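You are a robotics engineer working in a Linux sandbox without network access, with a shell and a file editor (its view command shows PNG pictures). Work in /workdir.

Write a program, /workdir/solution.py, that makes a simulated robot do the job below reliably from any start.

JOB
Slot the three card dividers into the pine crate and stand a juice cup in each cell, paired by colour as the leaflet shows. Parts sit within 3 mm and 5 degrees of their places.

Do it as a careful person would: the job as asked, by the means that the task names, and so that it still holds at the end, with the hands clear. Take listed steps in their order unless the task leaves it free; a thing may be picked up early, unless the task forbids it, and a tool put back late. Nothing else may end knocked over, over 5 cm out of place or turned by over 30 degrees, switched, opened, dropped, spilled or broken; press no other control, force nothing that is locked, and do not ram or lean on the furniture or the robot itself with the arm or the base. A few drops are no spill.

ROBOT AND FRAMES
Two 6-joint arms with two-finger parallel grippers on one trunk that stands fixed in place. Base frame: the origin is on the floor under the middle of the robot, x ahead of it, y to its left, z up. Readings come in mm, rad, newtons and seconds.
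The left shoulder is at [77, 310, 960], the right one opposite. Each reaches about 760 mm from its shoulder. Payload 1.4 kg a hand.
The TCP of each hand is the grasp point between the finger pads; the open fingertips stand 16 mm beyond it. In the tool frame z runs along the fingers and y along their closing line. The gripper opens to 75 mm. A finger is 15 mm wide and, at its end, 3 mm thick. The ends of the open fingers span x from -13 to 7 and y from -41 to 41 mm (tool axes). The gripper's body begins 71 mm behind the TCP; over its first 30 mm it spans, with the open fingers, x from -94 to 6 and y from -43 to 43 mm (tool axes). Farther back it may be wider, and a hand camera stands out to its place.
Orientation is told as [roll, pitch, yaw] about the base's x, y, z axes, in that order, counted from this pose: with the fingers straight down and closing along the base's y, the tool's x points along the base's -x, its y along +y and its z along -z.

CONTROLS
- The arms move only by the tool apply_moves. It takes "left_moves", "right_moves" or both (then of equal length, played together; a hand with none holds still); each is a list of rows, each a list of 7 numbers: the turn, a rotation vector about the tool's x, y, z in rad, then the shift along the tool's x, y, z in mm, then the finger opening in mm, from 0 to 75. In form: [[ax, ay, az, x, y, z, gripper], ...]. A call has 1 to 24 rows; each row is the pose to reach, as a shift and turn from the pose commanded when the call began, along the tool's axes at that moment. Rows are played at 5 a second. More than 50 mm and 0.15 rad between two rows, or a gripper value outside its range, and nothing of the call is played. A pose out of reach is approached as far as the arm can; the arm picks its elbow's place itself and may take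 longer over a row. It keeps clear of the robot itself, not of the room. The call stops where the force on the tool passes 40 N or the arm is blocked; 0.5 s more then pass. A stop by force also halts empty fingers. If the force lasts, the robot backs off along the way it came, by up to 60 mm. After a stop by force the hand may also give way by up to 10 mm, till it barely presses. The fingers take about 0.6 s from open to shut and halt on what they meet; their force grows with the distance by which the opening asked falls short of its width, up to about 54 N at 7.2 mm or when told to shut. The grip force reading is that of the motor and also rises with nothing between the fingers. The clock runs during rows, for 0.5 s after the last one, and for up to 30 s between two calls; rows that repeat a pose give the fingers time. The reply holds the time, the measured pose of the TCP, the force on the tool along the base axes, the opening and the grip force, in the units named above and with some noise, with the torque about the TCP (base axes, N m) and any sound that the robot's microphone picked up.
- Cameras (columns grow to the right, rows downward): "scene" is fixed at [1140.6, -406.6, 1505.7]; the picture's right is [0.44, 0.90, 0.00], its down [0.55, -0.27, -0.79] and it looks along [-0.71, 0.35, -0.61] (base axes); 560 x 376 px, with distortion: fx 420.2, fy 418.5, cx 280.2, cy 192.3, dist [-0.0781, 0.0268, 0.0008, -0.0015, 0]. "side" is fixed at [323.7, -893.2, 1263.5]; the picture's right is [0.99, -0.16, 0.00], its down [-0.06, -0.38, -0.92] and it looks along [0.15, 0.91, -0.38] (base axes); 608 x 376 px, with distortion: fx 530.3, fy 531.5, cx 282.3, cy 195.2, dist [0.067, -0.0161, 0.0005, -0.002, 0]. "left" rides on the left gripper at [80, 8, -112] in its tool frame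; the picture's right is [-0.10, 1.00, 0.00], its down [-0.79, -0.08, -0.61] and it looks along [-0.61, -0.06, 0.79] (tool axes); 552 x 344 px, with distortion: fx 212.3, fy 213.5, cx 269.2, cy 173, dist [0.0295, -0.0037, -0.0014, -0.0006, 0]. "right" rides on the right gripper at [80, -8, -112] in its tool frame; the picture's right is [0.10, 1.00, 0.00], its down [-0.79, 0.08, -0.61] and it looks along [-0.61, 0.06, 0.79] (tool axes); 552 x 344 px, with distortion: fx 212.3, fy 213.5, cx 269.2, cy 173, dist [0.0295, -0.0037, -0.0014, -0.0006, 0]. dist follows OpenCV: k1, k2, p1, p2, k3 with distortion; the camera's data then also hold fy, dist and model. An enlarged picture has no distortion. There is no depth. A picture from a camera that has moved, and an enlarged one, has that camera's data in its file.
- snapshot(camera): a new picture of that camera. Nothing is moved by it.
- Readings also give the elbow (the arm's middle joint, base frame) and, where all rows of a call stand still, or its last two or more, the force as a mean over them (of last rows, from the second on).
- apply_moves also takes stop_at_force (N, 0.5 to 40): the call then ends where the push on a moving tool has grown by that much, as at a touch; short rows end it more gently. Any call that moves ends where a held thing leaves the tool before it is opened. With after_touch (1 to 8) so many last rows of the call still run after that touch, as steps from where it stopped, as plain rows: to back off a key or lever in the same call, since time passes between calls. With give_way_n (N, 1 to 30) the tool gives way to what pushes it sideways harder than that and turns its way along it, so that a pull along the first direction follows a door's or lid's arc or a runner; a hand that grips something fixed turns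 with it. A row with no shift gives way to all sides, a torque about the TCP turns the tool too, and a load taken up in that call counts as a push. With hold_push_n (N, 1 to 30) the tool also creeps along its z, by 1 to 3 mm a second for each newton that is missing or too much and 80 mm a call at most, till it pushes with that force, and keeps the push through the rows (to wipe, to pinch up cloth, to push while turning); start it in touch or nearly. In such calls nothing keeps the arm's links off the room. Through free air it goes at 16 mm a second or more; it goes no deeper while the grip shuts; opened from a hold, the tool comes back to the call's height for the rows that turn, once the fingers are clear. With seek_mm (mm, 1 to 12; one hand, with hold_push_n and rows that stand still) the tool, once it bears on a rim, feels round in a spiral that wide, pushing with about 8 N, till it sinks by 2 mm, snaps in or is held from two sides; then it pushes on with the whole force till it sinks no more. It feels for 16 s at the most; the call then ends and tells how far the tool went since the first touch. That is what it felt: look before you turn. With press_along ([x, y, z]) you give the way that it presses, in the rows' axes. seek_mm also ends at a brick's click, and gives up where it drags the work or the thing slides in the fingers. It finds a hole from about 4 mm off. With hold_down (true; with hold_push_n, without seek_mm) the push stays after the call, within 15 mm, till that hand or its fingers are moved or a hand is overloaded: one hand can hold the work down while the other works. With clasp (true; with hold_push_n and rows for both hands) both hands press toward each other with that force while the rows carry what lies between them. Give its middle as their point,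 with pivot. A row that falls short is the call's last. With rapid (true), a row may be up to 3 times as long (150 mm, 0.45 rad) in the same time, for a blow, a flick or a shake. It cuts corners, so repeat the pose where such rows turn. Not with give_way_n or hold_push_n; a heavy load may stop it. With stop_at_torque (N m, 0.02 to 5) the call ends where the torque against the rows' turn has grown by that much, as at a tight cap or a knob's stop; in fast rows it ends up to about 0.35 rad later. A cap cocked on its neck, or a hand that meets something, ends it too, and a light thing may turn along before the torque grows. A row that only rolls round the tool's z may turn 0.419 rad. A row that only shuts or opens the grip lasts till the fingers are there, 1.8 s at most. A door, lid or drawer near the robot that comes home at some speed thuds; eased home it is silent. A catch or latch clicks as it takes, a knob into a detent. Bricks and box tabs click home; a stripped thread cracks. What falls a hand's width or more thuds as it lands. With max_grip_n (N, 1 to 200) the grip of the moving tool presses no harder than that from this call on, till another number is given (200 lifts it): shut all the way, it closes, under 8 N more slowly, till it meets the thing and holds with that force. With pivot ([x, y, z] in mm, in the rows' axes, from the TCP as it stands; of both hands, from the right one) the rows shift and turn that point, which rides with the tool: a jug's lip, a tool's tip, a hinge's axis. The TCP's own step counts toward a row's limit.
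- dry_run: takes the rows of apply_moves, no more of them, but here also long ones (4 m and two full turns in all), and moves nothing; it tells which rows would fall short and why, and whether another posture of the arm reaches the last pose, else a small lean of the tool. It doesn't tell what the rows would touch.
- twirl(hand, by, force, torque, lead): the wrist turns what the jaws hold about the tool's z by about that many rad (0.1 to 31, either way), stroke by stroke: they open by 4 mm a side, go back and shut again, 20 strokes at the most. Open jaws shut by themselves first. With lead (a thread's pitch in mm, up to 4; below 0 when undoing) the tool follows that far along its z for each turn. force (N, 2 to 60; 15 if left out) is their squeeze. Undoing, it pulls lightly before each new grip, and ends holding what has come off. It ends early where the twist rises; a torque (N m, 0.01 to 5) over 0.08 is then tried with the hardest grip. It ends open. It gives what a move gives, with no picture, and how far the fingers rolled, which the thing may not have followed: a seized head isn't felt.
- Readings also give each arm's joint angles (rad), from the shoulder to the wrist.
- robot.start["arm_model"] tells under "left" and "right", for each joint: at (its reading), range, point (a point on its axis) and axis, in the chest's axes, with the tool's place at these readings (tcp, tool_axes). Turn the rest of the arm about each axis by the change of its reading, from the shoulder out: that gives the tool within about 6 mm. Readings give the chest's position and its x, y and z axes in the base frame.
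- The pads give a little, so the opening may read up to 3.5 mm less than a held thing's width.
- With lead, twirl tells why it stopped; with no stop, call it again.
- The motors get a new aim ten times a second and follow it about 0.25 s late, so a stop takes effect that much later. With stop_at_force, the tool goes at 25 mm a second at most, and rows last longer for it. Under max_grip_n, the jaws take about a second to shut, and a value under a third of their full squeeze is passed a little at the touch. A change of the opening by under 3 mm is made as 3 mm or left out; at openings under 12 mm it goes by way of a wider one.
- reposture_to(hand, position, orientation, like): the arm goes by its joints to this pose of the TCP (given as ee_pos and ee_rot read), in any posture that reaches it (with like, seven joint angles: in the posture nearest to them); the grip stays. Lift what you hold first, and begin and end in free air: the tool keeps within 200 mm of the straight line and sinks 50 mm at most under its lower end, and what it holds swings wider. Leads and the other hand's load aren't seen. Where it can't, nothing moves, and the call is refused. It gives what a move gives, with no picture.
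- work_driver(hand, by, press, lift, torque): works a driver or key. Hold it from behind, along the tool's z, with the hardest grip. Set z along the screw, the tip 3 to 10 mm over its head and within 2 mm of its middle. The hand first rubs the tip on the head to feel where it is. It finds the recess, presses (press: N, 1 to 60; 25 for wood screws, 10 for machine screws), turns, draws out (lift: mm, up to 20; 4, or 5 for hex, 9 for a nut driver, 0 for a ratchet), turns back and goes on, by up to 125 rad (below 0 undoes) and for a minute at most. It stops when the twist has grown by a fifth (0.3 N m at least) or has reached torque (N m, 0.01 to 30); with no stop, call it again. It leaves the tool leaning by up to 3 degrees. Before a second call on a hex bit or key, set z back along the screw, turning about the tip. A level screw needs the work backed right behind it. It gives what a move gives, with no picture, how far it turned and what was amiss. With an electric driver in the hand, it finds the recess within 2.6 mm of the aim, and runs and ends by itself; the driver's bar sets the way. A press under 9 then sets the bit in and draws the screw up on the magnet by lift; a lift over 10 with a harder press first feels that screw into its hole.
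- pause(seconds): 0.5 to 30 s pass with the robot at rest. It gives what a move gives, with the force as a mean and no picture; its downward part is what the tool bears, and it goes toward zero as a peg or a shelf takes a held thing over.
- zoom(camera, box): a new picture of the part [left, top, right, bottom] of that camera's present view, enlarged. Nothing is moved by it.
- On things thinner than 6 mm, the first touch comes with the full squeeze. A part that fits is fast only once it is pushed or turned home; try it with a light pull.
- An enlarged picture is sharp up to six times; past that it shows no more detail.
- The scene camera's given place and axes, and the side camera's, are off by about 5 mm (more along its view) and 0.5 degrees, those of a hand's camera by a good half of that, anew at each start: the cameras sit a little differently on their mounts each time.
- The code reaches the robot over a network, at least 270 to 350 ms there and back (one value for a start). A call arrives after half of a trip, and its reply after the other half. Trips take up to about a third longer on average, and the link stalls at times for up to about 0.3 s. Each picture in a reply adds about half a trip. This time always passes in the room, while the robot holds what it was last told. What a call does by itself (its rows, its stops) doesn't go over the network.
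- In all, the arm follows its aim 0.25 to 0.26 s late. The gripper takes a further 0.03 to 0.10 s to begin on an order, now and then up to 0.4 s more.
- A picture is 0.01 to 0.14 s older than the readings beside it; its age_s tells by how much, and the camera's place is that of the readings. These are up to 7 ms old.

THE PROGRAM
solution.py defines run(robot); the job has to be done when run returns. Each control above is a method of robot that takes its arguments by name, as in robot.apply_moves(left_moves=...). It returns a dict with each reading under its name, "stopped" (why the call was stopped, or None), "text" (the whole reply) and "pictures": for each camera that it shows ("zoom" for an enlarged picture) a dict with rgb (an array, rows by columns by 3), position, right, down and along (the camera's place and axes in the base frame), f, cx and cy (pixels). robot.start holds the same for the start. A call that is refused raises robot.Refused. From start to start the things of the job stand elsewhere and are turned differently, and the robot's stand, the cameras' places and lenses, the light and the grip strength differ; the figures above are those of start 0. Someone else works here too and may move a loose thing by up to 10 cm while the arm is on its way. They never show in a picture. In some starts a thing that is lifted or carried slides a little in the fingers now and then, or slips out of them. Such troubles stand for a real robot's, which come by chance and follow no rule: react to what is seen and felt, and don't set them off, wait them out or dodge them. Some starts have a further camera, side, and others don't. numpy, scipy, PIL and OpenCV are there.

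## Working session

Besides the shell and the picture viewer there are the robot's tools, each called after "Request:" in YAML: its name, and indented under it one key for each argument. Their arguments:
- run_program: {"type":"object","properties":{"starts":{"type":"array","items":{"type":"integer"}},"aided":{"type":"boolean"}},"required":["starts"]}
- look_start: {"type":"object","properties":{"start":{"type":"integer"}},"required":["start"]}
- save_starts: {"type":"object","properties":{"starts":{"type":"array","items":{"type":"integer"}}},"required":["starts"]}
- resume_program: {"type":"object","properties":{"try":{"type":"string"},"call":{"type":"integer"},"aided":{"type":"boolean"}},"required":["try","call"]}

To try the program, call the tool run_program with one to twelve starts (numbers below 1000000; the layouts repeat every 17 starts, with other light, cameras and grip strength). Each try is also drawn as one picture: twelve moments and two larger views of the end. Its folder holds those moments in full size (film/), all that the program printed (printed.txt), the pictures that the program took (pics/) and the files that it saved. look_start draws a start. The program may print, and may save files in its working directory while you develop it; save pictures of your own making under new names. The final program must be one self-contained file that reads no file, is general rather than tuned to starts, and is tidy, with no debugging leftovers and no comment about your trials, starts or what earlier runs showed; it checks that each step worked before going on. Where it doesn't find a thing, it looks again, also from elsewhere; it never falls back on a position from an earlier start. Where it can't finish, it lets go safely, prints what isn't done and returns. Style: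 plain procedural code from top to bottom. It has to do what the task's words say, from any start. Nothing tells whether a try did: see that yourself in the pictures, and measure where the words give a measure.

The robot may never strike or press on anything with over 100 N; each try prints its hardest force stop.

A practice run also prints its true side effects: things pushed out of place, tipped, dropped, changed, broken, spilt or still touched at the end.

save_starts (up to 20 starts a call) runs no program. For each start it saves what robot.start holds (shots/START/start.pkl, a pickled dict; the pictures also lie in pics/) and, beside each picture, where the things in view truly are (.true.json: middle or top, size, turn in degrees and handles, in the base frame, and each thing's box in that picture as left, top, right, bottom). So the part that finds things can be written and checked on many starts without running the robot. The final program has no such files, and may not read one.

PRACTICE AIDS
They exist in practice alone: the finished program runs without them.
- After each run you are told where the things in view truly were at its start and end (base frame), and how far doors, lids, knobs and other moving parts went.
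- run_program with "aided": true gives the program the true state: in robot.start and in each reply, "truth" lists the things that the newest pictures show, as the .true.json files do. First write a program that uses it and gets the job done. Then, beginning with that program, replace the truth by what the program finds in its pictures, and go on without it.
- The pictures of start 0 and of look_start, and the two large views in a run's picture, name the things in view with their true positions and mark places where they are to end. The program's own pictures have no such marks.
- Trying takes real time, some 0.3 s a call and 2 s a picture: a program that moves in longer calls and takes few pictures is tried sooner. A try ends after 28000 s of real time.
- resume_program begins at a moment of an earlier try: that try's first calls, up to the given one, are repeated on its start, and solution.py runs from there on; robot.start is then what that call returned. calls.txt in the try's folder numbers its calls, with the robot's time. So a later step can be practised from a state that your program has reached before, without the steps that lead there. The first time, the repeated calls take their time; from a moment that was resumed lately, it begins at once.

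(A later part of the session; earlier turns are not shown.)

Request:
run_program:
  starts: [17,18,20,21,27,33,19,22,23,24,25,26]

```text
start 17: the program ran to its end; ended at 876 s after 542 calls; force stops 0; side effects: none; picture: runs/017_start17/film.png
truly, at the start (base frame, mm): pine cup crate middle [556.0, 158.0, 766.0], turned -100.0 degrees; long divider middle [521.0, 455.0, 777.0], turned -70.0 degrees; short divider middle [408.0, 414.0, 777.0], turned -70.0 degrees; short divider middle [464.0, 435.0, 777.0], turned -70.0 degrees; juice cup middle [543.0, -272.0, 790.0], turned -90.0 degrees; juice cup middle [458.0, -184.0, 790.0], turned -90.0 degrees; juice cup middle [629.0, -272.0, 790.0], turned -90.0 degrees; juice cup middle [544.0, -184.0, 790.0], turned -90.0 degrees; juice cup middle [457.0, -272.0, 790.0], turned -90.0 degrees; juice cup middle [630.0, -184.0, 790.0], turned -90.0 degrees; divider board middle [464.0, 435.0, 751.0], turned -70.0 degrees
truly, at the end (base frame, mm): pine cup crate middle [334.0, -2.0, 766.0], turned -90.0 degrees; long divider middle [335.0, -2.0, 777.0], turned -90.0 degrees; short divider middle [334.0, 32.0, 777.0], turned 0.0 degrees; short divider middle [335.0, -37.0, 777.0], turned 0.0 degrees; juice cup middle [300.0, 66.0, 790.0], turned -47.0 degrees; juice cup middle [369.0, 66.0, 790.0], turned -61.0 degrees; juice cup middle [300.0, -1.0, 790.0], turned -52.0 degrees; juice cup middle [370.0, -3.0, 790.0], turned -60.0 degrees; juice cup middle [370.0, -72.0, 790.0], turned -49.0 degrees; juice cup middle [301.0, -71.0, 790.0], turned -57.0 degrees; cup board middle [544.0, -228.0, 743.0], turned -90.0 degrees; divider board middle [474.0, 438.0, 751.0], turned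 -70.0 degrees

start 18: the program ran to its end; ended at 1135 s after 728 calls; force stops 0; side effects: none; picture: runs/017_start18/film.png
truly, at the start (base frame, mm): pine cup crate middle [526.0, 204.0, 766.0], turned -62.0 degrees; long divider middle [474.0, 473.0, 777.0], turned -72.0 degrees; short divider middle [359.0, 436.0, 777.0], turned -72.0 degrees; short divider middle [416.0, 454.0, 777.0], turned -72.0 degrees; juice cup middle [577.0, -231.0, 790.0], turned -87.0 degrees; juice cup middle [487.0, -148.0, 790.0], turned -87.0 degrees; juice cup middle [663.0, -227.0, 790.0], turned -87.0 degrees; juice cup middle [573.0, -143.0, 790.0], turned -87.0 degrees; juice cup middle [491.0, -236.0, 790.0], turned -87.0 degrees; juice cup middle [658.0, -139.0, 790.0], turned -87.0 degrees; divider board middle [416.0, 454.0, 751.0], turned -72.0 degrees
truly, at the end (base frame, mm): pine cup crate middle [362.0, 14.0, 766.0], turned -89.0 degrees; long divider middle [362.0, 14.0, 777.0], turned -89.0 degrees; short divider middle [362.0, 49.0, 777.0], turned 1.0 degrees; short divider middle [362.0, -20.0, 777.0], turned 1.0 degrees; juice cup middle [326.0, 83.0, 790.0], turned -51.0 degrees; juice cup middle [395.0, 83.0, 790.0], turned -59.0 degrees; juice cup middle [328.0, 14.0, 790.0], turned -52.0 degrees; juice cup middle [398.0, 14.0, 790.0], turned -59.0 degrees; juice cup middle [399.0, -53.0, 790.0], turned -49.0 degrees; juice cup middle [329.0, -56.0, 790.0], turned -62.0 degrees; divider board middle [426.0, 457.0, 751.0], turned -73.0 degrees; cup board middle [575.0, -187.0, 743.0], turned -87.0 degrees

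start 20: the program ran to its end; ended at 987 s after 622 calls; force stops 0; side effects: none; picture: runs/017_start20/film.png
truly, at the start (base frame, mm): pine cup crate middle [512.0, 209.0, 766.0], turned -50.0 degrees; long divider middle [447.0, 532.0, 777.0], turned -68.0 degrees; short divider middle [336.0, 487.0, 777.0], turned -68.0 degrees; short divider middle [392.0, 510.0, 777.0], turned -68.0 degrees; juice cup middle [587.0, -208.0, 790.0], turned -82.0 degrees; juice cup middle [490.0, -132.0, 790.0], turned -82.0 degrees; juice cup middle [673.0, -196.0, 790.0], turned -82.0 degrees; juice cup middle [575.0, -121.0, 790.0], turned -82.0 degrees; juice cup middle [502.0, -219.0, 790.0], turned -82.0 degrees; juice cup middle [661.0, -109.0, 790.0], turned -82.0 degrees; divider board middle [392.0, 510.0, 751.0], turned -68.0 degrees
truly, at the end (base frame, mm): pine cup crate middle [342.0, 14.0, 766.0], turned -87.0 degrees; long divider middle [343.0, 14.0, 777.0], turned -87.0 degrees; short divider middle [341.0, 48.0, 777.0], turned -177.0 degrees; short divider middle [344.0, -20.0, 777.0], turned -177.0 degrees; juice cup middle [305.0, 81.0, 790.0], turned -43.0 degrees; juice cup middle [373.0, 84.0, 790.0], turned -54.0 degrees; juice cup middle [309.0, 13.0, 790.0], turned -40.0 degrees; juice cup middle [378.0, 15.0, 790.0], turned -54.0 degrees; juice cup middle [380.0, -52.0, 790.0], turned -43.0 degrees; juice cup middle [313.0, -56.0, 790.0], turned -53.0 degrees; divider board middle [393.0, 510.0, 751.0], turned -68.0 degrees; cup board middle [581.0, -164.0, 743.0], turned -82.0 degrees

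start 21: the program ran to its end; ended at 1078 s after 671 calls; force stops 0; side effects: none; picture: runs/017_start21/film.png
truly, at the start (base frame, mm): pine cup crate middle [526.0, -95.0, 766.0], turned -93.0 degrees; long divider middle [653.0, 186.0, 777.0], turned -103.0 degrees; short divider middle [536.0, 212.0, 777.0], turned -103.0 degrees; short divider middle [594.0, 199.0, 777.0], turned -103.0 degrees; juice cup middle [416.0, -473.0, 790.0], turned -107.0 degrees; juice cup middle [360.0, -363.0, 790.0], turned -107.0 degrees; juice cup middle [498.0, -498.0, 790.0], turned -107.0 degrees; juice cup middle [442.0, -389.0, 790.0], turned -107.0 degrees; juice cup middle [334.0, -447.0, 790.0], turned -107.0 degrees; juice cup middle [524.0, -414.0, 790.0], turned -107.0 degrees; cup board middle [429.0, -431.0, 743.0], turned -107.0 degrees
truly, at the end (base frame, mm): pine cup crate middle [338.0, 3.0, 766.0], turned -92.0 degrees; long divider middle [339.0, 3.0, 777.0], turned 88.0 degrees; short divider middle [340.0, 37.0, 777.0], turned -2.0 degrees; short divider middle [338.0, -31.0, 777.0], turned -2.0 degrees; juice cup middle [308.0, 73.0, 790.0], turned -37.0 degrees; juice cup middle [376.0, 69.0, 790.0], turned -50.0 degrees; juice cup middle [306.0, 5.0, 790.0], turned -37.0 degrees; juice cup middle [374.0, 2.0, 790.0], turned -50.0 degrees; juice cup middle [370.0, -68.0, 790.0], turned -34.0 degrees; juice cup middle [302.0, -63.0, 790.0], turned -49.0 degrees; cup board middle [429.0, -431.0, 743.0], turned -107.0 degrees; divider board middle [581.0, 210.0, 751.0], turned -102.0 degrees

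start 27: the program ran to its end; ended at 1022 s after 610 calls; force stops 0; side effects: none; picture: runs/017_start27/film.png
truly, at the start (base frame, mm): pine cup crate middle [537.0, 145.0, 766.0], turned -72.0 degrees; long divider middle [479.0, 514.0, 777.0], turned -74.0 degrees; short divider middle [363.0, 482.0, 777.0], turned -74.0 degrees; short divider middle [421.0, 498.0, 777.0], turned -74.0 degrees; juice cup middle [547.0, -200.0, 790.0], turned -89.0 degrees; juice cup middle [460.0, -114.0, 790.0], turned -89.0 degrees; juice cup middle [633.0, -199.0, 790.0], turned -89.0 degrees; juice cup middle [546.0, -112.0, 790.0], turned -89.0 degrees; juice cup middle [461.0, -202.0, 790.0], turned -89.0 degrees; juice cup middle [632.0, -111.0, 790.0], turned -89.0 degrees; divider board middle [421.0, 498.0, 751.0], turned -74.0 degrees
truly, at the end (base frame, mm): pine cup crate middle [349.0, 6.0, 766.0], turned -83.0 degrees; long divider middle [349.0, 6.0, 777.0], turned 97.0 degrees; short divider middle [345.0, 41.0, 777.0], turned -173.0 degrees; short divider middle [353.0, -28.0, 777.0], turned -173.0 degrees; juice cup middle [307.0, 70.0, 790.0], turned -42.0 degrees; juice cup middle [375.0, 77.0, 790.0], turned -54.0 degrees; juice cup middle [315.0, 2.0, 790.0], turned -38.0 degrees; juice cup middle [383.0, 9.0, 790.0], turned -52.0 degrees; juice cup middle [391.0, -59.0, 790.0], turned -42.0 degrees; juice cup middle [324.0, -67.0, 790.0], turned -49.0 degrees; cup board middle [541.0, -174.0, 743.0], turned -82.0 degrees; divider board middle [424.0, 498.0, 751.0], turned -74.0 degrees

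start 33: the program ran to its end; ended at 1176 s after 722 calls; force stops 0; side effects: none; picture: runs/017_start33/film.png
truly, at the start (base frame, mm): pine cup crate middle [561.0, -102.0, 766.0], turned -75.0 degrees; long divider middle [670.0, 279.0, 777.0], turned -81.0 degrees; short divider middle [551.0, 260.0, 777.0], turned -81.0 degrees; short divider middle [610.0, 269.0, 777.0], turned -81.0 degrees; juice cup middle [449.0, -448.0, 790.0], turned -104.0 degrees; juice cup middle [388.0, -341.0, 790.0], turned -104.0 degrees; juice cup middle [532.0, -469.0, 790.0], turned -104.0 degrees; juice cup middle [471.0, -363.0, 790.0], turned -104.0 degrees; juice cup middle [366.0, -427.0, 790.0], turned -104.0 degrees; juice cup middle [554.0, -384.0, 790.0], turned -104.0 degrees; cup board middle [460.0, -405.0, 743.0], turned -104.0 degrees
truly, at the end (base frame, mm): pine cup crate middle [360.0, -14.0, 766.0], turned -89.0 degrees; long divider middle [361.0, -14.0, 777.0], turned -89.0 degrees; short divider middle [361.0, 21.0, 777.0], turned 1.0 degrees; short divider middle [362.0, -48.0, 777.0], turned 1.0 degrees; juice cup middle [325.0, 55.0, 790.0], turned -38.0 degrees; juice cup middle [393.0, 55.0, 790.0], turned -53.0 degrees; juice cup middle [327.0, -15.0, 790.0], turned -38.0 degrees; juice cup middle [396.0, -13.0, 790.0], turned -51.0 degrees; juice cup middle [396.0, -81.0, 790.0], turned -37.0 degrees; juice cup middle [329.0, -83.0, 790.0], turned -50.0 degrees; cup board middle [460.0, -405.0, 743.0], turned -104.0 degrees; divider board middle [603.0, 284.0, 751.0], turned -81.0 degrees

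start 19: the program ran to its end; ended at 1804 s after 1110 calls; force stops 0; side effects: none; picture: runs/017_start19/film.png
truly, at the start (base frame, mm): pine cup crate middle [544.0, -25.0, 766.0], turned -106.0 degrees; long divider middle [638.0, 305.0, 777.0], turned -107.0 degrees; short divider middle [524.0, 340.0, 777.0], turned -107.0 degrees; short divider middle [581.0, 323.0, 777.0], turned -107.0 degrees; juice cup middle [460.0, -432.0, 790.0], turned -109.0 degrees; juice cup middle [407.0, -321.0, 790.0], turned -109.0 degrees; juice cup middle [542.0, -460.0, 790.0], turned -109.0 degrees; juice cup middle [489.0, -349.0, 790.0], turned -109.0 degrees; juice cup middle [379.0, -404.0, 790.0], turned -109.0 degrees; juice cup middle [570.0, -377.0, 790.0], turned -109.0 degrees; cup board middle [474.0, -391.0, 743.0], turned -109.0 degrees
truly, at the end (base frame, mm): pine cup crate middle [361.0, -4.0, 766.0], turned -89.0 degrees; long divider middle [362.0, -4.0, 777.0], turned 91.0 degrees; short divider middle [360.0, 30.0, 777.0], turned -179.0 degrees; short divider middle [362.0, -38.0, 777.0], turned -179.0 degrees; juice cup middle [325.0, 63.0, 790.0], turned -45.0 degrees; juice cup middle [395.0, 65.0, 790.0], turned -59.0 degrees; juice cup middle [326.0, -5.0, 790.0], turned -45.0 degrees; juice cup middle [398.0, -4.0, 790.0], turned -59.0 degrees; juice cup middle [399.0, -72.0, 790.0], turned -46.0 degrees; juice cup middle [328.0, -76.0, 790.0], turned -59.0 degrees; cup board middle [474.0, -391.0, 743.0], turned -109.0 degrees; divider board middle [584.0, 298.0, 751.0], turned -108.0 degrees
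Not done: not all cups were seen to stand in the middle of their cells. Not in the crate: nothing.

start 22: the program ran to its end; ended at 978 s after 587 calls; force stops 0; side effects: none; picture: runs/017_start22/film.png
truly, at the start (base frame, mm): pine cup crate middle [591.0, -4.0, 766.0], turned -99.0 degrees; long divider middle [636.0, 316.0, 777.0], turned -106.0 degrees; short divider middle [520.0, 349.0, 777.0], turned -106.0 degrees; short divider middle [578.0, 332.0, 777.0], turned -106.0 degrees; juice cup middle [461.0, -391.0, 790.0], turned -105.0 degrees; juice cup middle [401.0, -284.0, 790.0], turned -105.0 degrees; juice cup middle [543.0, -414.0, 790.0], turned -105.0 degrees; juice cup middle [484.0, -306.0, 790.0], turned -105.0 degrees; juice cup middle [378.0, -368.0, 790.0], turned -105.0 degrees; juice cup middle [567.0, -329.0, 790.0], turned -105.0 degrees; divider board middle [578.0, 332.0, 751.0], turned -106.0 degrees; cup board middle [472.0, -349.0, 743.0], turned -105.0 degrees
truly, at the end (base frame, mm): pine cup crate middle [342.0, -1.0, 766.0], turned -90.0 degrees; long divider middle [343.0, 0.0, 777.0], turned 90.0 degrees; short divider middle [342.0, 34.0, 777.0], turned 180.0 degrees; short divider middle [343.0, -35.0, 777.0], turned 180.0 degrees; juice cup middle [307.0, 69.0, 790.0], turned -53.0 degrees; juice cup middle [377.0, 67.0, 790.0], turned -63.0 degrees; juice cup middle [309.0, 0.0, 790.0], turned -50.0 degrees; juice cup middle [376.0, 0.0, 790.0], turned -59.0 degrees; juice cup middle [376.0, -70.0, 790.0], turned -49.0 degrees; juice cup middle [308.0, -68.0, 790.0], turned -59.0 degrees; cup board middle [472.0, -349.0, 743.0], turned -105.0 degrees; divider board middle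 [558.0, 351.0, 751.0], turned -108.0 degrees

start 23: the program ran to its end; ended at 1499 s after 948 calls; force stops 0; side effects: none; picture: runs/017_start23/film.png
truly, at the start (base frame, mm): pine cup crate middle [577.0, -134.0, 766.0], turned -101.0 degrees; long divider middle [633.0, 231.0, 777.0], turned -93.0 degrees; short divider middle [513.0, 236.0, 777.0], turned -93.0 degrees; short divider middle [573.0, 233.0, 777.0], turned -93.0 degrees; juice cup middle [449.0, -458.0, 790.0], turned -106.0 degrees; juice cup middle [391.0, -349.0, 790.0], turned -106.0 degrees; juice cup middle [531.0, -482.0, 790.0], turned -106.0 degrees; juice cup middle [473.0, -373.0, 790.0], turned -106.0 degrees; juice cup middle [366.0, -434.0, 790.0], turned -106.0 degrees; juice cup middle [556.0, -397.0, 790.0], turned -106.0 degrees; cup board middle [461.0, -415.0, 743.0], turned -106.0 degrees
truly, at the end (base frame, mm): pine cup crate middle [360.0, -2.0, 766.0], turned -88.0 degrees; long divider middle [360.0, -3.0, 777.0], turned -88.0 degrees; short divider middle [359.0, 32.0, 777.0], turned 2.0 degrees; short divider middle [362.0, -37.0, 777.0], turned 2.0 degrees; juice cup middle [323.0, 65.0, 790.0], turned -38.0 degrees; juice cup middle [391.0, 67.0, 790.0], turned -52.0 degrees; juice cup middle [327.0, -6.0, 790.0], turned -36.0 degrees; juice cup middle [396.0, -1.0, 790.0], turned -50.0 degrees; juice cup middle [398.0, -69.0, 790.0], turned -37.0 degrees; juice cup middle [330.0, -72.0, 790.0], turned -53.0 degrees; cup board middle [461.0, -415.0, 743.0], turned -106.0 degrees; divider board middle [564.0, 247.0, 751.0], turned -93.0 degrees
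Not done: not all cups were seen to stand in the middle of their cells. Not in the crate: nothing.

start 24: the program ran to its end; ended at 937 s after 579 calls; force stops 0; side effects: none; picture: runs/017_start24/film.png
truly, at the start (base frame, mm): pine cup crate middle [536.0, -57.0, 766.0], turned -85.0 degrees; long divider middle [590.0, 317.0, 777.0], turned -93.0 degrees; short divider middle [470.0, 324.0, 777.0], turned -93.0 degrees; short divider middle [530.0, 320.0, 777.0], turned -93.0 degrees; juice cup middle [485.0, -378.0, 790.0], turned -109.0 degrees; juice cup middle [431.0, -267.0, 790.0], turned -109.0 degrees; juice cup middle [566.0, -406.0, 790.0], turned -109.0 degrees; juice cup middle [513.0, -295.0, 790.0], turned -109.0 degrees; juice cup middle [403.0, -351.0, 790.0], turned -109.0 degrees; juice cup middle [594.0, -322.0, 790.0], turned -109.0 degrees; divider board middle [530.0, 320.0, 751.0], turned -93.0 degrees; cup board middle [499.0, -337.0, 743.0], turned -109.0 degrees
truly, at the end (base frame, mm): pine cup crate middle [346.0, 4.0, 766.0], turned -89.0 degrees; long divider middle [346.0, 3.0, 777.0], turned 91.0 degrees; short divider middle [345.0, 38.0, 777.0], turned 1.0 degrees; short divider middle [347.0, -31.0, 777.0], turned 1.0 degrees; juice cup middle [310.0, 71.0, 790.0], turned -53.0 degrees; juice cup middle [379.0, 72.0, 790.0], turned -68.0 degrees; juice cup middle [311.0, 2.0, 790.0], turned -52.0 degrees; juice cup middle [381.0, 4.0, 790.0], turned -64.0 degrees; juice cup middle [382.0, -65.0, 790.0], turned -56.0 degrees; juice cup middle [314.0, -66.0, 790.0], turned -60.0 degrees; cup board middle [499.0, -337.0, 743.0], turned -109.0 degrees; divider board middle [522.0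, 322.0, 751.0], turned -92.0 degrees

start 25: the program ran to its end; ended at 1131 s after 669 calls; force stops 0; side effects: none; picture: runs/017_start25/film.png
truly, at the start (base frame, mm): pine cup crate middle [544.0, 6.0, 766.0], turned -72.0 degrees; long divider middle [597.0, 314.0, 777.0], turned -106.0 degrees; short divider middle [481.0, 346.0, 777.0], turned -106.0 degrees; short divider middle [539.0, 330.0, 777.0], turned -106.0 degrees; juice cup middle [489.0, -357.0, 790.0], turned -101.0 degrees; juice cup middle [422.0, -254.0, 790.0], turned -101.0 degrees; juice cup middle [574.0, -374.0, 790.0], turned -101.0 degrees; juice cup middle [507.0, -271.0, 790.0], turned -101.0 degrees; juice cup middle [405.0, -340.0, 790.0], turned -101.0 degrees; juice cup middle [591.0, -288.0, 790.0], turned -101.0 degrees; divider board middle [539.0, 330.0, 751.0], turned -106.0 degrees; cup board middle [498.0, -314.0, 743.0], turned -101.0 degrees
truly, at the end (base frame, mm): pine cup crate middle [352.0, -1.0, 766.0], turned -87.0 degrees; long divider middle [352.0, -2.0, 777.0], turned 93.0 degrees; short divider middle [351.0, 33.0, 777.0], turned -177.0 degrees; short divider middle [354.0, -35.0, 777.0], turned -177.0 degrees; juice cup middle [313.0, 67.0, 790.0], turned -47.0 degrees; juice cup middle [382.0, 68.0, 790.0], turned -61.0 degrees; juice cup middle [318.0, -2.0, 790.0], turned -45.0 degrees; juice cup middle [386.0, 0.0, 790.0], turned -57.0 degrees; juice cup middle [390.0, -67.0, 790.0], turned -48.0 degrees; juice cup middle [321.0, -72.0, 790.0], turned -55.0 degrees; cup board middle [498.0, -314.0, 743.0], turned -101.0 degrees; divider board middle [530.0, 332.0, 751.0], turned -106.0 degrees

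start 26: the program ran to its end; ended at 1043 s after 648 calls; force stops 0; side effects: none; picture: runs/017_start26/film.png
truly, at the start (base frame, mm): pine cup crate middle [514.0, 232.0, 766.0], turned -74.0 degrees; long divider middle [479.0, 541.0, 777.0], turned -64.0 degrees; short divider middle [371.0, 489.0, 777.0], turned -64.0 degrees; short divider middle [425.0, 515.0, 777.0], turned -64.0 degrees; juice cup middle [586.0, -191.0, 790.0], turned -78.0 degrees; juice cup middle [483.0, -123.0, 790.0], turned -78.0 degrees; juice cup middle [670.0, -172.0, 790.0], turned -78.0 degrees; juice cup middle [567.0, -105.0, 790.0], turned -78.0 degrees; juice cup middle [502.0, -209.0, 790.0], turned -78.0 degrees; juice cup middle [651.0, -86.0, 790.0], turned -78.0 degrees; divider board middle [425.0, 515.0, 751.0], turned -64.0 degrees
truly, at the end (base frame, mm): pine cup crate middle [358.0, 22.0, 766.0], turned -87.0 degrees; long divider middle [358.0, 22.0, 777.0], turned -87.0 degrees; short divider middle [357.0, 56.0, 777.0], turned 3.0 degrees; short divider middle [360.0, -12.0, 777.0], turned 3.0 degrees; juice cup middle [320.0, 88.0, 790.0], turned -40.0 degrees; juice cup middle [389.0, 92.0, 790.0], turned -54.0 degrees; juice cup middle [324.0, 23.0, 790.0], turned -41.0 degrees; juice cup middle [393.0, 25.0, 790.0], turned -49.0 degrees; juice cup middle [395.0, -44.0, 790.0], turned -39.0 degrees; juice cup middle [328.0, -47.0, 790.0], turned -45.0 degrees; cup board middle [577.0, -149.0, 743.0], turned -77.0 degrees; divider board middle [437.0, 521.0, 751.0], turned -63.0 degrees
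```

```bash
cd /workdir && cat sumlog.py && python3 sumlog.py 017 | cut -c1-220; ls runs/017_start19 | head -30
```

```text
import sys,glob,re
for d in sorted(glob.glob(f'runs/{sys.argv[1]}_*'),key=lambda s:int(s.split('start')[1])):
    L=open(d+'/log.txt').read().split('\n'); ms=[float(m) for l in L for m in re.findall(r' m(0\.\d+)',l)]
    print(d[5:],L[-2][:60],f'min m {min(ms):.2f}, <.47: {sum(m<.47 for m in ms)}, gauges {sum("gauge" in l for l in L)}')
    for i,l in enumerate(L):
        big=False
        m=re.search(r'f\d+ c.*d\[(.*)\]\[(.*)\]',l)
        if m:
            t=[float(x) for x in m.group(2).split()]; r=[float(x) for x in m.group(1).split()]
            big=max(map(abs,t))>19 or max(map(abs,r))>6.5 or float(re.search(r' m(0\.\d+)',l).group(1))<.43
        if big: print('   ',l.strip()[:90],'|',L[i+1].strip()[:45])
        elif re.search(r'FAILED|!!|done False|None|Trace|Error|sink c\d+ False|adjust|regain|withdraw|take_again|home c\d+ False',l) or (l.startswith('find') and i>8): print('   ',l.strip()[:int(sys.argv[2]) if len(sys.argv)>2 else 150])
017_start17 end t=1630 calls 542 fits 170 min m 0.37, <.47: 1, gauges 33
    f108 c362 m0.37 col0.34 n125 d[-0.4 -3.7  0.7][-41.3  19.   -6.4] | sight right yellow cup FAILED (546,-183,746 y
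    sight right yellow cup FAILED (546,-183,746 y13.3) tool(542,-185,826 h13 t20) slant[-0.1  0.6 -0. ] lift-4.9
017_start18 end t=2064 calls 728 fits 221 min m 0.50, <.47: 0, gauges 41
    f1 c6 m0.80 col0.28 n188 d[ 2.4 -2.3  0.3][-1.6 -2.4 21. ] | sight left crate OK (525,205,740 y-62.3) tool
    adjust_cup c272 [('orange', 1)] t=836
    take_again c272 [] t=836
    !! STOP 315 stopped in row 6 (right hand): the held thing left the tool; the comma [292.9, 150.7, 985.6] [488.3, -149.9, 863.5] 75.0 37.6
    adjust_cup c369 [('teal', 1)] t=1104
    take_again c369 [] t=1104
    f135 c475 m0.75 col0.00 n124 d[ 0.2 -2.2 -0. ][  3.9  -0.2 -24. ] | gauge (-2.9,39.4,79.6 r[  2.1  -1.4 134.8]) g
    adjust_cup c577 [('yellow', -1)] t=1682
    take_again c577 [] t=1682
    !! STOP 638 stopped in row 9 (right hand): the held thing left the tool; the comma [251.5, 232.1, 985.7] [660.0, -137.7, 875.5] 75.0 18.9
    adjust_cup c699 [('orange', -1)] t=2000
    take_again c699 [] t=2000
017_start19 end t=3485 calls 1110 fits 359 min m 0.47, <.47: 0, gauges 72
    f3 c13 m0.62 col0.01 n201 d[0.3 3.1 4.6][-49.4  21.4   7.6] | sight right crate OK (546,-21,740 y-107.7) to
    find c31 crate
    f8 c36 m0.69 col0.15 n381 d[-1.1 -1.  -0.3][-20.5 -25.5   1.8] | sight left dividers' board OK (571,319,740 y-
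    f15 c87 m0.56 col0.16 n303 d[ 0.9 -2.4 -0.2][10.6 40.2  3.7] | sight left crate OK (365,-18,740 y-95.2) tool
    adjust_cup c393 [('teal', 1)] t=1255
    take_again c393 [] t=1255
    adjust_cup c574 [('yellow', 1)] t=1847
    take_again c574 [] t=1847
    adjust_cup c744 [('orange', 1)] t=2316
    take_again c746 [] t=2323
    adjust_cup c810 [('teal', 1)] t=2516
    take_again c812 [] t=2521
    adjust_cup c870 [('orange', -1)] t=2670
    take_again c872 [] t=2677
    adjust_cup c936 [('orange', 1)] t=2902
    take_again c938 [] t=2906
    adjust_cup c991 [('orange', 1)] t=3083
    take_again c993 [] t=3089
    withdraw c1055 106.0 holds True
017_start20 end t=1845 calls 622 fits 192 min m 0.33, <.47: 1, gauges 35
    f4 c14 m0.33 col0.17 n393 d[0.3 0.8 1.1][-13.2   3.8   0.6] | sight left crate OK (475,259,740 y-51.6) tool
    slide done False
    find c16 crate
    sink c453 False miss[ 3.6  1.  31.7] F[2.7 1.6 0.1]
    f135 c462 m0.63 col0.31 n126 d[ 0.1 -0.1  0.6][ 24.5 -10.1  -0.4] | sight right orange cup OK (665,-105,746 y19.3
    adjust_cup c575 [('orange', 1)] t=1727
    take_again c577 [] t=1735
017_start21 end t=2020 calls 671 fits 197 min m 0.48, <.47: 0, gauges 38
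    f2 c8 m0.66 col0.23 n181 d[ 0.3 -0.2  3.2][-7.1 39.6 -0. ] | sight left dividers' board OK (593,203,740 y-
    find c38 crate
    adjust_cup c494 [('teal', -1)] t=1531
    take_again c494 [] t=1531
017_start22 end t=1791 calls 587 fits 176 min m 0.54, <.47: 0, gauges 33
    f1 c6 m0.66 col0.30 n190 d[-5.7  2.9 -0.5][ 13.8  25.9 -49. ] | sight left crate OK (587,10,740 y-98.5) tool(
    find c39 crate
    f38 c141 m0.70 col0.00 n105 d[-0.5  7.6 -0.5][-7.   2.2 -9.7] | gauge (30.0,-2.1,84.3 r[-5.2  6.6 89.5]) grip
017_start23 end t=2703 calls 948 fits 302 min m 0.48, <.47: 0, gauges 55
    find c36 crate
    adjust_cup c479 [('teal', -1)] t=1410
    take_again c479 [] t=1410
    adjust_cup c524 [('teal', -1)] t=1529
    take_again c526 [] t=1534
    f202 c682 m0.64 col0.38 n96 d[-1.   0.7 -0.3][-21.7  22.7  -0.1] | sight right yellow cup OK (541,-485,746 y-24.
    adjust_cup c763 [('yellow', 1)] t=2196
    take_again c765 [] t=2203
    adjust_cup c812 [('yellow', -1)] t=2327
    take_again c814 [] t=2332
    adjust_cup c848 [('yellow', -1)] t=2440
    take_again c850 [] t=2447
    adjust_cup c889 [('teal', 1)] t=2556
    take_again c891 [] t=2563
017_start24 end t=1698 calls 579 fits 170 min m 0.56, <.47: 0, gauges 31
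    f1 c6 m0.68 col0.30 n286 d[-0.8  2.7 -0.1][  2.4   1.5 -21.8] | sight left crate OK (524,-60,740 y-86.7) tool
    find c35 crate
017_start25 end t=2075 calls 669 fits 208 min m 0.46, <.47: 1, gauges 39
    adjust_cup c620 [('orange', 1)] t=1965
    take_again c622 [] t=1971
017_start26 end t=2023 calls 648 fits 188 min m 0.44, <.47: 1, gauges 38
    withdraw c349 106.0 holds True
    adjust_cup c385 [('teal', 1)] t=1298
    take_again c385 [] t=1298
    f148 c519 m0.61 col0.31 n132 d[-0.5  0.1 -4.1][ -0.8 -20.2  -1.7] | sight right orange cup OK (653,-90,746 y17.1)
017_start27 end t=1926 calls 610 fits 190 min m 0.48, <.47: 0, gauges 36
    f1 c6 m0.70 col0.30 n247 d[-4.6  1.3 -0.1][ -0.1  -0.7 -26.8] | sight left crate OK (527,136,740 y-74.7) tool
    f7 c31 m0.69 col0.12 n320 d[-1.4  0.9  0.3][ -4.1 -19.3   5.4] | sight left dividers' board OK (415,492,740 y-
    adjust_cup c563 [('orange', -1)] t=1806
    take_again c565 [] t=1811
017_start33 end t=2156 calls 722 fits 234 min m 0.50, <.47: 0, gauges 41
    find c35 crate
    adjust_cup c538 [('yellow', -1)] t=1693
    take_again c540 [] t=1698
    adjust_cup c633 [('orange', -1)] t=1946
    take_again c635 [] t=1953
    adjust_cup c682 [('orange', -1)] t=2062
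    take_again c684 [] t=2069
calls.txt
f001.jpg
f002.jpg
f003.jpg
f004.jpg
f005.jpg
f006.jpg
f007.jpg
f008.jpg
f009.jpg
f010.jpg
f011.jpg
f012.jpg
f013.jpg
f014.jpg
f015.jpg
f016.jpg
f017.jpg
f018.jpg
f019.jpg
f020.jpg
f021.jpg
f022.jpg
f023.jpg
f024.jpg
f025.jpg
f026.jpg
f027.jpg
f028.jpg
f029.jpg
```

```bash
cd /workdir && grep -nE '^(take_cup|stand_cup|adjust|check|take_again|  inspect|  gauge|  plan|withdraw|regain)|STOP|FAILED' runs/017_start19/log.txt | awk -F: '$1>0' | sed -n '/take_cup/,$p' | cut -c1-170 | head -150
```

```text
246:take_cup c283 [] t=891
247:  plan ('orange', 1) (371,-404,746 y0.0) [  9.  -18.6  20. ]
259:stand_cup c302 [('orange', 1)] t=936
265:  gauge (75.4,39.2,107.4 r[ -0.3   1.6 134.5]) grip(23.7,-0.6,77.8 r[   0.5 -159.2    2.8]) F[ 0.4 -0.1  0.7] op51.5
274:  gauge (70.9,33.1,7.8 r[ -1.2   0.1 135.1]) grip(25.8,-0.8,76.4 r[   0.6 -158.4    2.7]) F[-1.  -0.7 -0.3] op51.5
281:  gauge (70.3,34.1,6.6 r[ -1.2  -0.3 135.2]) grip(26.2,-1.0,76.1 r[   0.6 -158.     2.7]) F[-0.8 -0.9  2.5] op51.5
288:  gauge (70.2,33.0,6.6 r[ -1.3   0.3 134.9]) grip(27.6,-0.9,75.3 r[   0.6 -157.1    2.7]) F[1.8 1.6 1.2] op51.5
295:  gauge (69.7,33.4,6.7 r[ -0.7   0.4 134.9]) grip(28.5,-1.1,74.8 r[   0.6 -156.4    2.6]) F[ 1.8  2.5 -0.3] op51.3
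302:  inspect (67.8,34.6,6.3 r[ -0.5  -0.2 135. ])
303:take_cup c349 [] t=1115
304:  plan ('teal', 1) (402,-323,746 y0.0) [ 9.  -3.9 20. ]
316:stand_cup c364 [('teal', 1)] t=1153
322:  gauge (-63.7,41.4,102.8 r[ -2.4   0.2 135.3]) grip(27.7,-2.6,75.9 r[   0.4 -158.8    1.1]) F[-4.  -2.7 -2.4] op49.8
331:  gauge (-67.2,33.0,6.8 r[  0.    0.4 134.9]) grip(28.2,-2.3,75.7 r[   0.4 -157.8    1.2]) F[-0.1 -0.6  3.2] op49.8
338:  gauge (-67.7,34.7,7.5 r[  0.2  -0.  135. ]) grip(28.1,-2.1,75.9 r[   0.4 -157.9    1.2]) F[-2.8 -2.6  0. ] op49.8
345:  inspect (-67.5,32.9,6.5 r[ -0.3   1.  135.1])
346:adjust_cup c393 [('teal', 1)] t=1255
347:take_again c393 [] t=1255
365:  gauge (-67.5,36.7,7.8 r[ -0.    1.1 134.9]) grip(26.8,-1.5,78.7 r[  -0.3 -159.     1.3]) F[-2.6 -3.  -0.7] op50.2
372:  gauge (-67.3,36.2,8.2 r[  0.    0.2 134.6]) grip(26.4,-1.6,78.4 r[  -0.3 -158.9    1.3]) F[-0.1  0.7  0.9] op50.0
379:  gauge (-67.0,34.7,7.3 r[ -0.4   0.1 134.8]) grip(26.4,-1.9,78.4 r[  -0.3 -158.9    1.3]) F[-1.5 -2.7 -1.5] op50.0
386:  inspect (-67.3,34.3,6.0 r[  0.3   0.5 135. ])
387:take_cup c438 [] t=1386
388:  plan ('teal', -1) (457,-437,746 y0.0) [  9.  -19.1  20. ]
400:stand_cup c454 [('teal', -1)] t=1428
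406:  gauge (-68.9,-30.6,105.0 r[ -1.2   0.7 134.9]) grip(24.9,-0.8,77.7 r[   0.7 -158.7    2.5]) F[-0.3  0.9  0.5] op51.5
415:  gauge (-67.3,-35.8,6.4 r[ -0.8   0.2 135.3]) grip(25.6,-0.8,77.5 r[   0.7 -158.2    2.6]) F[ 0.2  1.1 -0.2] op51.3
422:  gauge (-68.5,-35.0,6.9 r[ -0.    0.2 134.9]) grip(25.5,-0.3,77.5 r[   0.8 -158.3    2.9]) F[-1.6 -3.5 -2. ] op51.3
429:  inspect (-68.4,-35.6,6.4 r[ -0.3   0.7 135.1])
430:take_cup c494 [] t=1565
431:  plan ('yellow', 1) (481,-353,746 y0.0) [ 9.  -7.2 20. ]
443:stand_cup c509 [('yellow', 1)] t=1606
449:  gauge (2.0,32.7,103.2 r[  1.    2.  134.8]) grip(25.0,0.2,78.0 r[   0.7 -159.5    3.4]) F[-2.2 -1.7 -1.2] op50.2
458:  gauge (1.4,34.0,9.7 r[ -1.3  -0.4 135.1]) grip(25.7,0.1,77.4 r[   0.7 -159.2    3.5]) F[-0.5  0.1  1.1] op50.2
465:  gauge (-0.3,33.0,6.5 r[ -0.1   0.1 135.2]) grip(26.0,0.2,77.2 r[   0.7 -159.     3.5]) F[2.9 2.4 1.4] op50.2
472:  gauge (1.0,33.3,6.0 r[ -0.2   0.8 135.1]) grip(26.2,0.1,77.1 r[   0.7 -158.9    3.6]) F[ 0.1  0.6 -1.6] op50.2
479:  gauge (2.7,36.2,6.9 r[ -0.1  -0.5 134.9]) grip(25.9,0.2,77.1 r[   0.7 -159.     3.6]) F[ 0.5 -0.3 -1.7] op50.2
486:  gauge (0.2,33.4,7.7 r[ -0.2   0.6 135.1]) grip(26.2,0.2,76.9 r[   0.7 -159.     3.7]) F[0.  0.7 0. ] op50.2
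493:  inspect (0.5,32.7,6.2 r[ -0.7   1.1 134.9])
494:adjust_cup c574 [('yellow', 1)] t=1847
495:take_again c574 [] t=1847
513:  gauge (0.3,35.8,8.2 r[  0.2   2.2 135.2]) grip(17.9,-1.1,80.2 r[   0.8 -164.3    2.1]) F[ 0.5 -0.2 -0.9] op50.0
520:  gauge (1.0,37.4,9.0 r[ -0.2  -0.  135. ]) grip(18.2,-1.1,80.0 r[   0.8 -164.1    2.2]) F[-3.  -2.3 -1. ] op49.8
527:  gauge (0.7,35.5,7.5 r[  0.    0.2 134.6]) grip(18.4,-1.0,80.0 r[   0.8 -163.9    2.2]) F[-0.2  0.9 -0.3] op49.8
534:  inspect (1.8,35.0,6.2 r[ -1.   1. 135.])
535:take_cup c622 [] t=1992
536:  plan ('yellow', -1) (547,-474,746 y0.0) [  9.  -19.7  20. ]
548:stand_cup c640 [('yellow', -1)] t=2027
554:  gauge (1.6,-33.1,105.6 r[ -0.2   1.1 135.6]) grip(25.4,-1.2,76.9 r[   0.5 -158.9    2.3]) F[-1.3 -1.2 -1.2] op51.3
563:  gauge (-0.8,-34.3,7.2 r[ -0.6  -0.6 134.9]) grip(25.6,-0.7,76.2 r[   0.6 -159.1    2.6]) F[-0.6  0.6  0.1] op51.3
570:  gauge (0.3,-35.0,6.7 r[  0.1   0.2 135.3]) grip(25.9,-0.6,76.0 r[   0.6 -159.     2.7]) F[-0.9 -0.4 -2. ] op51.3
577:  inspect (-0.1,-32.6,6.2 r[  0.8  -1.1 135.1])
578:take_cup c676 [] t=2136
583:  plan ('orange', -1) (572,-389,746 y0.0) [ 9.  -9.8 20. ]
595:stand_cup c699 [('orange', -1)] t=2190
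601:  gauge (68.4,-36.1,105.0 r[ -0.7   0.8 135. ]) grip(25.8,-1.7,76.7 r[   0.6 -159.5    1.5]) F[2.5 2.5 0. ] op49.6
610:  gauge (71.0,-34.9,7.7 r[  0.2  -0.5 134.8]) grip(26.2,-1.7,76.2 r[   0.6 -159.3    1.6]) F[-0.9  0.2 -1.9] op49.6
617:  gauge (69.3,-34.6,8.1 r[  0.1   0.1 135.3]) grip(26.1,-1.7,76.2 r[   0.6 -159.4    1.7]) F[-1.9 -2.4  0. ] op49.6
624:  inspect (69.1,-35.8,6.7 r[ -0.7   0.9 135. ])
625:check_cups c738 [] t=2298
631:  inspect (65.5,33.1,7.1 r[  0.6   1.1 135. ])
633:  inspect (-66.9,33.0,7.2 r[ -0.4   0.4 135. ])
635:  inspect (-68.9,-35.4,6.9 r[ -0.2   0.4 135.1])
637:  inspect (0.7,34.7,6.9 r[ -0.9   0.9 135. ])
639:  inspect (-0.7,-35.3,7.5 r[ -0.2  -0.5 135.1])
641:  inspect (67.3,-35.5,6.9 r[  0.3   1.2 135. ])
642:adjust_cup c744 [('orange', 1)] t=2316
643:take_again c746 [] t=2323
661:  gauge (70.4,37.6,9.2 r[ -0.9   0.5 135.2]) grip(19.4,-2.7,78.8 r[   0.3 -164.2    0.7]) F[-2.9 -1.7 -0.4] op51.2
668:  gauge (71.7,34.3,6.9 r[ -1.1   0.  134.7]) grip(20.4,-2.7,78.4 r[   0.3 -163.4    0.7]) F[ 3.2  1.7 -1.5] op51.2
675:  gauge (66.7,32.8,7.9 r[  0.   1. 135.]) grip(21.1,-2.9,78.0 r[   0.3 -162.8    0.6]) F[ 1.2  1.1 -1. ] op51.2
682:  gauge (67.9,35.6,8.2 r[ -0.   -0.2 135.2]) grip(21.6,-2.9,77.7 r[   0.3 -162.6    0.6]) F[ 0.9  1.4 -1.8] op51.2
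689:  inspect (67.6,36.3,6.2 r[ -0.7   0.1 135. ])
690:adjust_cup c810 [('teal', 1)] t=2516
691:take_again c812 [] t=2521
709:  gauge (-68.3,35.7,7.6 r[  0.1   1.6 135.1]) grip(25.3,-1.9,77.8 r[   0.3 -159.6    1.3]) F[ 0.5 -0.8  0.7] op49.8
716:  gauge (-67.6,35.4,6.8 r[  0.2   0.  134.7]) grip(25.1,-2.0,77.8 r[   0.3 -159.6    1.3]) F[0.  0.4 0. ] op49.8
723:  gauge (-70.9,36.2,8.2 r[  0.8  -0.3 135.1]) grip(25.0,-1.9,77.9 r[   0.3 -159.7    1.4]) F[-3.2 -3.4 -0.5] op49.8
730:  gauge (-69.1,34.8,7.7 r[ -0.1  -0.  135.1]) grip(25.0,-1.8,77.9 r[   0.3 -159.7    1.5]) F[-2.8 -4.4  0. ] op49.8
737:  inspect (-68.2,34.1,6.5 r[  0.    0.2 135. ])
738:check_cups c864 [] t=2654
744:  inspect (-68.6,-35.0,7.4 r[ -0.1   0.3 135.1])
746:  inspect (-0.1,34.5,6.9 r[ -0.7   1.  135. ])
748:  inspect (-1.9,-35.6,7.1 r[  0.5   0.3 135.1])
750:  inspect (66.0,-35.6,6.4 r[  0.6   1.7 135. ])
752:  inspect (66.2,36.3,6.4 r[ -0.7   0.2 135. ])
754:  inspect (-70.1,33.3,7.5 r[  0.7   0.6 135. ])
755:adjust_cup c870 [('orange', -1)] t=2670
756:take_again c872 [] t=2677
774:  gauge (73.5,-35.8,10.6 r[ -1.6   1.7 135. ]) grip(22.4,-2.4,76.4 r[   0.1 -163.3    1.2]) F[-0.6  0.1  0.2] op49.6
781:  gauge (73.1,-36.0,8.3 r[ -3.7   1.3 134.7]) grip(25.5,-2.6,74.5 r[   0.1 -160.1    1.1]) F[0.9 0.7 7. ] op49.6
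788:  gauge (73.0,-35.3,7.6 r[ -2.1   0.5 134.5]) grip(28.6,-2.3,72.3 r[   0.2 -157.8    1.4]) F[-3.1 -2.2  7.1] op49.6
795:  gauge (68.9,-34.9,7.2 r[ -1.1   0.1 135.1]) grip(29.2,-2.6,71.3 r[   0.1 -156.5    0.6]) F[ 0.6 -1.1  2.6] op49.5
802:  inspect (69.2,-35.3,6.5 r[  1.1   0.7 134.9])
803:adjust_cup c936 [('orange', 1)] t=2902
804:take_again c938 [] t=2906
822:  gauge (69.2,34.1,7.5 r[ -0.1   1.7 134.9]) grip(17.8,-1.9,78.4 r[  -0.1 -164.5    1.6]) F[ 2.6  1.8 -0.9] op51.3
829:  gauge (70.1,35.5,7.4 r[ -0.3   0.  135.2]) grip(18.1,-1.9,78.2 r[  -0.1 -164.4    1.6]) F[ 1.2  1.5 -0.8] op51.3
836:  gauge (70.2,35.8,7.3 r[ -0.2  -0.1 134.9]) grip(18.1,-2.0,78.2 r[  -0.1 -164.4    1.6]) F[ 1.8  1.4 -2. ] op51.3
843:  gauge (69.6,35.0,7.1 r[ -0.3   0.  135. ]) grip(18.2,-1.9,78.2 r[  -0.  -164.3    1.7]) F[ 0.6  0.8 -1.9] op51.3
850:  inspect (69.8,35.2,6.4 r[ -1.2   0.1 134.9])
851:check_cups c985 [] t=3065
857:  inspect (-68.6,-35.0,7.4 r[ -0.1   0.2 135.1])
859:  inspect (-0.4,34.5,7.0 r[ -0.4   1.1 135. ])
861:  inspect (-1.6,-35.6,7.2 r[  0.4   0.3 135.1])
863:  inspect (-70.0,33.4,7.4 r[  0.5   0.6 135. ])
865:  inspect (69.0,-32.6,6.6 r[  1.2  -0.6 134.9])
867:  inspect (65.5,35.1,6.7 r[  0.7   1.4 135. ])
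868:adjust_cup c991 [('orange', 1)] t=3083
869:take_again c993 [] t=3089
887:  gauge (72.2,32.6,7.0 r[ -1.4   0.4 135. ]) grip(20.4,-3.9,78.2 r[  -0.4 -164.3   -0.4]) F[ 2.8  2.2 -0.9] op51.3
894:  gauge (68.8,37.0,7.9 r[ -0.8   0.2 135.1]) grip(21.7,-3.9,77.9 r[  -0.4 -163.3   -0.4]) F[ 0.1  0.9 -0.2] op51.3
901:  gauge (70.4,34.9,7.3 r[ -0.8  -0.4 135.2]) grip(21.9,-4.0,77.7 r[  -0.4 -163.2   -0.4]) F[3.4 2.2 0.7] op51.3
908:  gauge (67.8,33.1,7.3 r[ -0.1   0.2 135.3]) grip(22.4,-3.9,77.6 r[  -0.4 -162.8   -0.3]) F[ 0.4 -0.7 -1.7] op51.3
915:  gauge (68.2,32.6,7.0 r[  0.1   0.7 135. ]) grip(22.6,-3.9,77.4 r[  -0.4 -162.7   -0.3]) F[ 2.5  2.  -0.6] op51.3
922:  gauge (70.9,36.2,7.6 r[ -0.5  -0.5 134.9]) grip(22.6,-3.9,77.5 r[  -0.4 -162.7   -0.3]) F[-1.7 -0.6 -0.3] op51.3
924:withdraw c1055 106.0 holds True
925:stand_cup c1056 [('orange', 1)] t=3308
931:  gauge (66.7,36.5,104.3 r[  1.1  -0.1 135.2]) grip(20.7,-3.6,78.9 r[  -0.4 -163.3   -0.2]) F[ 0.5 -1.4 -1.8] op51.3
940:  gauge (70.3,31.5,9.1 r[ -1.6   1.4 135. ]) grip(22.6,-3.8,77.5 r[  -0.4 -162.6   -0.2]) F[ 0.1 -1.5  0. ] op51.3
947:  gauge (70.0,32.6,6.9 r[ -1.1   0.4 134.9]) grip(24.0,-3.8,77.0 r[  -0.4 -161.6   -0.3]) F[ 3.5  1.9 -1.7] op51.3
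954:  gauge (70.0,33.6,7.3 r[ -0.4   0.1 135.1]) grip(24.2,-3.7,76.9 r[  -0.4 -161.4   -0.2]) F[ 1.7  1.  -0.5] op51.3
961:  inspect (70.5,34.8,6.4 r[ -1.2   0.  134.9])
962:check_cups c1096 [] t=3436
968:  inspect (-68.6,-34.8,7.4 r[ -0.    0.1 135.1])
970:  inspect (-0.6,34.5,7.0 r[ -0.3   1.2 135. ])
972:  inspect (-1.5,-35.6,7.2 r[  0.4   0.3 135.1])
974:  inspect (-69.7,33.4,7.4 r[  0.3   0.6 135. ])
976:  inspect (68.9,-32.5,6.6 r[  1.3  -0.7 134.9])
978:  inspect (66.5,34.8,6.7 r[  0.6   1.3 135. ])
```

```bash
cd /workdir && python3 -c "
import json;print(json.load(open('shots/0/pics/000_left.true.json')) if __import__('os').path.exists('shots/0/pics/000_left.true.json') else __import__('os').listdir('shots/0'))" | cut -c1-900; sed -n '955,980p' runs/017_start19/log.txt | cut -c1-200; ls runs/017_start19/pics | tail -5; ls dev; tail -3 runs/017_start19/calls.txt | cut -c1-200
```

```text
{'time_s': 0.0, 'things': [{'name': 'pine cup crate', 'centre': [556.0, 158.0, 766.0], 'size': [218.0, 149.0, 52.0], 'yaw': -100.0, 'tilt': 0, 'foot_top_z': [740.0, 792.0], 'box': [85, 180, 184, 240]}, {'name': 'long divider', 'centre': [521.0, 455.0, 777.0], 'size': [202.0, 3.0, 62.0], 'yaw': -70.0, 'tilt': 0, 'foot_top_z': [746.0, 808.0], 'box': [234, 170, 319, 218]}, {'name': 'short divider', 'centre': [408.0, 414.0, 777.0], 'size': [133.0, 3.0, 62.0], 'yaw': -70.0, 'tilt': 0, 'foot_top_z': [746.0, 808.0], 'box': [220, 134, 281, 176]}, {'name': 'short divider', 'centre': [464.0, 435.0, 777.0], 'size': [133.0, 3.0, 62.0], 'yaw': -70.0, 'tilt': 0, 'foot_top_z': [746.0, 808.0], 'box': [233, 155, 293, 196]}, {'name': 'juice cup', 'centre': [543.0, -272.0, 790.0], 'size': [52.0, 52.0, 88.0], 'yaw': -90.0, 'tilt': 0, 'foot_top_z': [746.0, 834.0], 'box': [-16, 217, -10, 224]}, {'name':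 'juic
  jaws right 63.0 -> 63.2 c1093 grip 0.1 F[-0.6  1.1 -0.3]
      f349 c1095 m0.50 col0.20 n272 d[-1.3 -0.4 -0.2][-0.4 -2.5  0.1]
    sight right crate OK (362,3,740 y-90.1) tool(394,-65,872 h45 t20) slant[-2.6  2.1 -0. ] lift-6.7
      f350 c1096 m0.68 col0.24 n250 d[-0.  0.  0.][-0.1 -0.   0.1]
    sight left crate OK (354,-12,740 y-94.2) tool(303,141,980 h-65 t27) slant[-3.   2.1 -0. ] lift1.2
      f351 c1096 m0.71 col0.00 n93 d[-0.3  0.9 -0.1][-0.8 -1.3  0.4]
  inspect (70.5,34.8,6.4 r[ -1.2   0.  134.9])
check_cups c1096 [] t=3436
      f352 c1101 m0.58 col0.24 n213 d[ 0.6 -1.  -0.2][11.7  8.6 -4.1]
    sight right crate OK (368,-5,740 y-90.4) tool(262,-210,981 h65 t28) slant[-1.4  2.3  0. ] lift-4.9
      f353 c1102 m0.66 col0.25 n197 d[-0.2 -0.2 -0.2][ 4.2 -8.4 -0.2]
    sight left crate OK (346,-14,740 y-94.4) tool(262,216,980 h-65 t27) slant[-2.7  2.  -0. ] lift1.7
      f354 c1102 m0.63 col0.00 n105 d[-0.1 -0.1  0. ][ 0.1 -0.1  0. ]
  inspect (-68.6,-34.8,7.4 r[ -0.    0.1 135.1])
      f355 c1102 m0.61 col0.00 n87 d[ 0.1 -0.1 -0. ][ 0.2  0.2 -0. ]
  inspect (-0.6,34.5,7.0 r[ -0.3   1.2 135. ])
      f356 c1102 m0.59 col0.00 n108 d[-0. -0.  0.][-0.  -0.1 -0. ]
  inspect (-1.5,-35.6,7.2 r[  0.4   0.3 135.1])
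      f357 c1102 m0.61 col0.00 n88 d[-0.   0.1  0. ][-0.2 -0.1 -0. ]
  inspect (-69.7,33.4,7.4 r[  0.3   0.6 135. ])
      f358 c1102 m0.60 col0.00 n96 d[-0.  -0.1 -0. ][ 0.1  0.1 -0. ]
  inspect (68.9,-32.5,6.6 r[  1.3  -0.7 134.9])
      f359 c1102 m0.60 col0.00 n74 d[ 1.4 -0.9  0.1][2.8 2.9 0.3]
  inspect (66.5,34.8,6.7 r[  0.6   1.3 135. ])
  jaws left 75.0 -> 74.6 c1103 grip 0.0 F[-2.3 -0.2 -1.7]
  jaws right 75.0 -> 75.0 c1107 grip 0.0 F[-1.3 -0.1 -1.4]
985_zoom.png
995_zoom.json
995_zoom.png
996_zoom.json
996_zoom.png
base0.py
cal.py
cal2.py
cal3.py
cal4.py
cal5.py
dbg.py
e1.py
e2.py
e3.py
e4.py
e5.py
ed.py
l_drop.py
lay.py
p1_geom.py
p2_vis.py
p3_arm.py
p4_find.py
p5_look.py
p6_work.py
p7_set.py
p8_lost.py
p9_run.py
s_rel.py
t_drop.py
t_find.py
t_graze.py
t_long.py
t_off.py
t_pick.py
t_plan.py
t_reach.py
tools.py
tv.py
vis0.py
x_drops.py
x_look9.py
x_lose.py
x_pinch0.py
x_pinch9.py
1108 1798.2 s apply_moves
1109 1802.4 s apply_moves
1110 1803.9 s apply_moves
```

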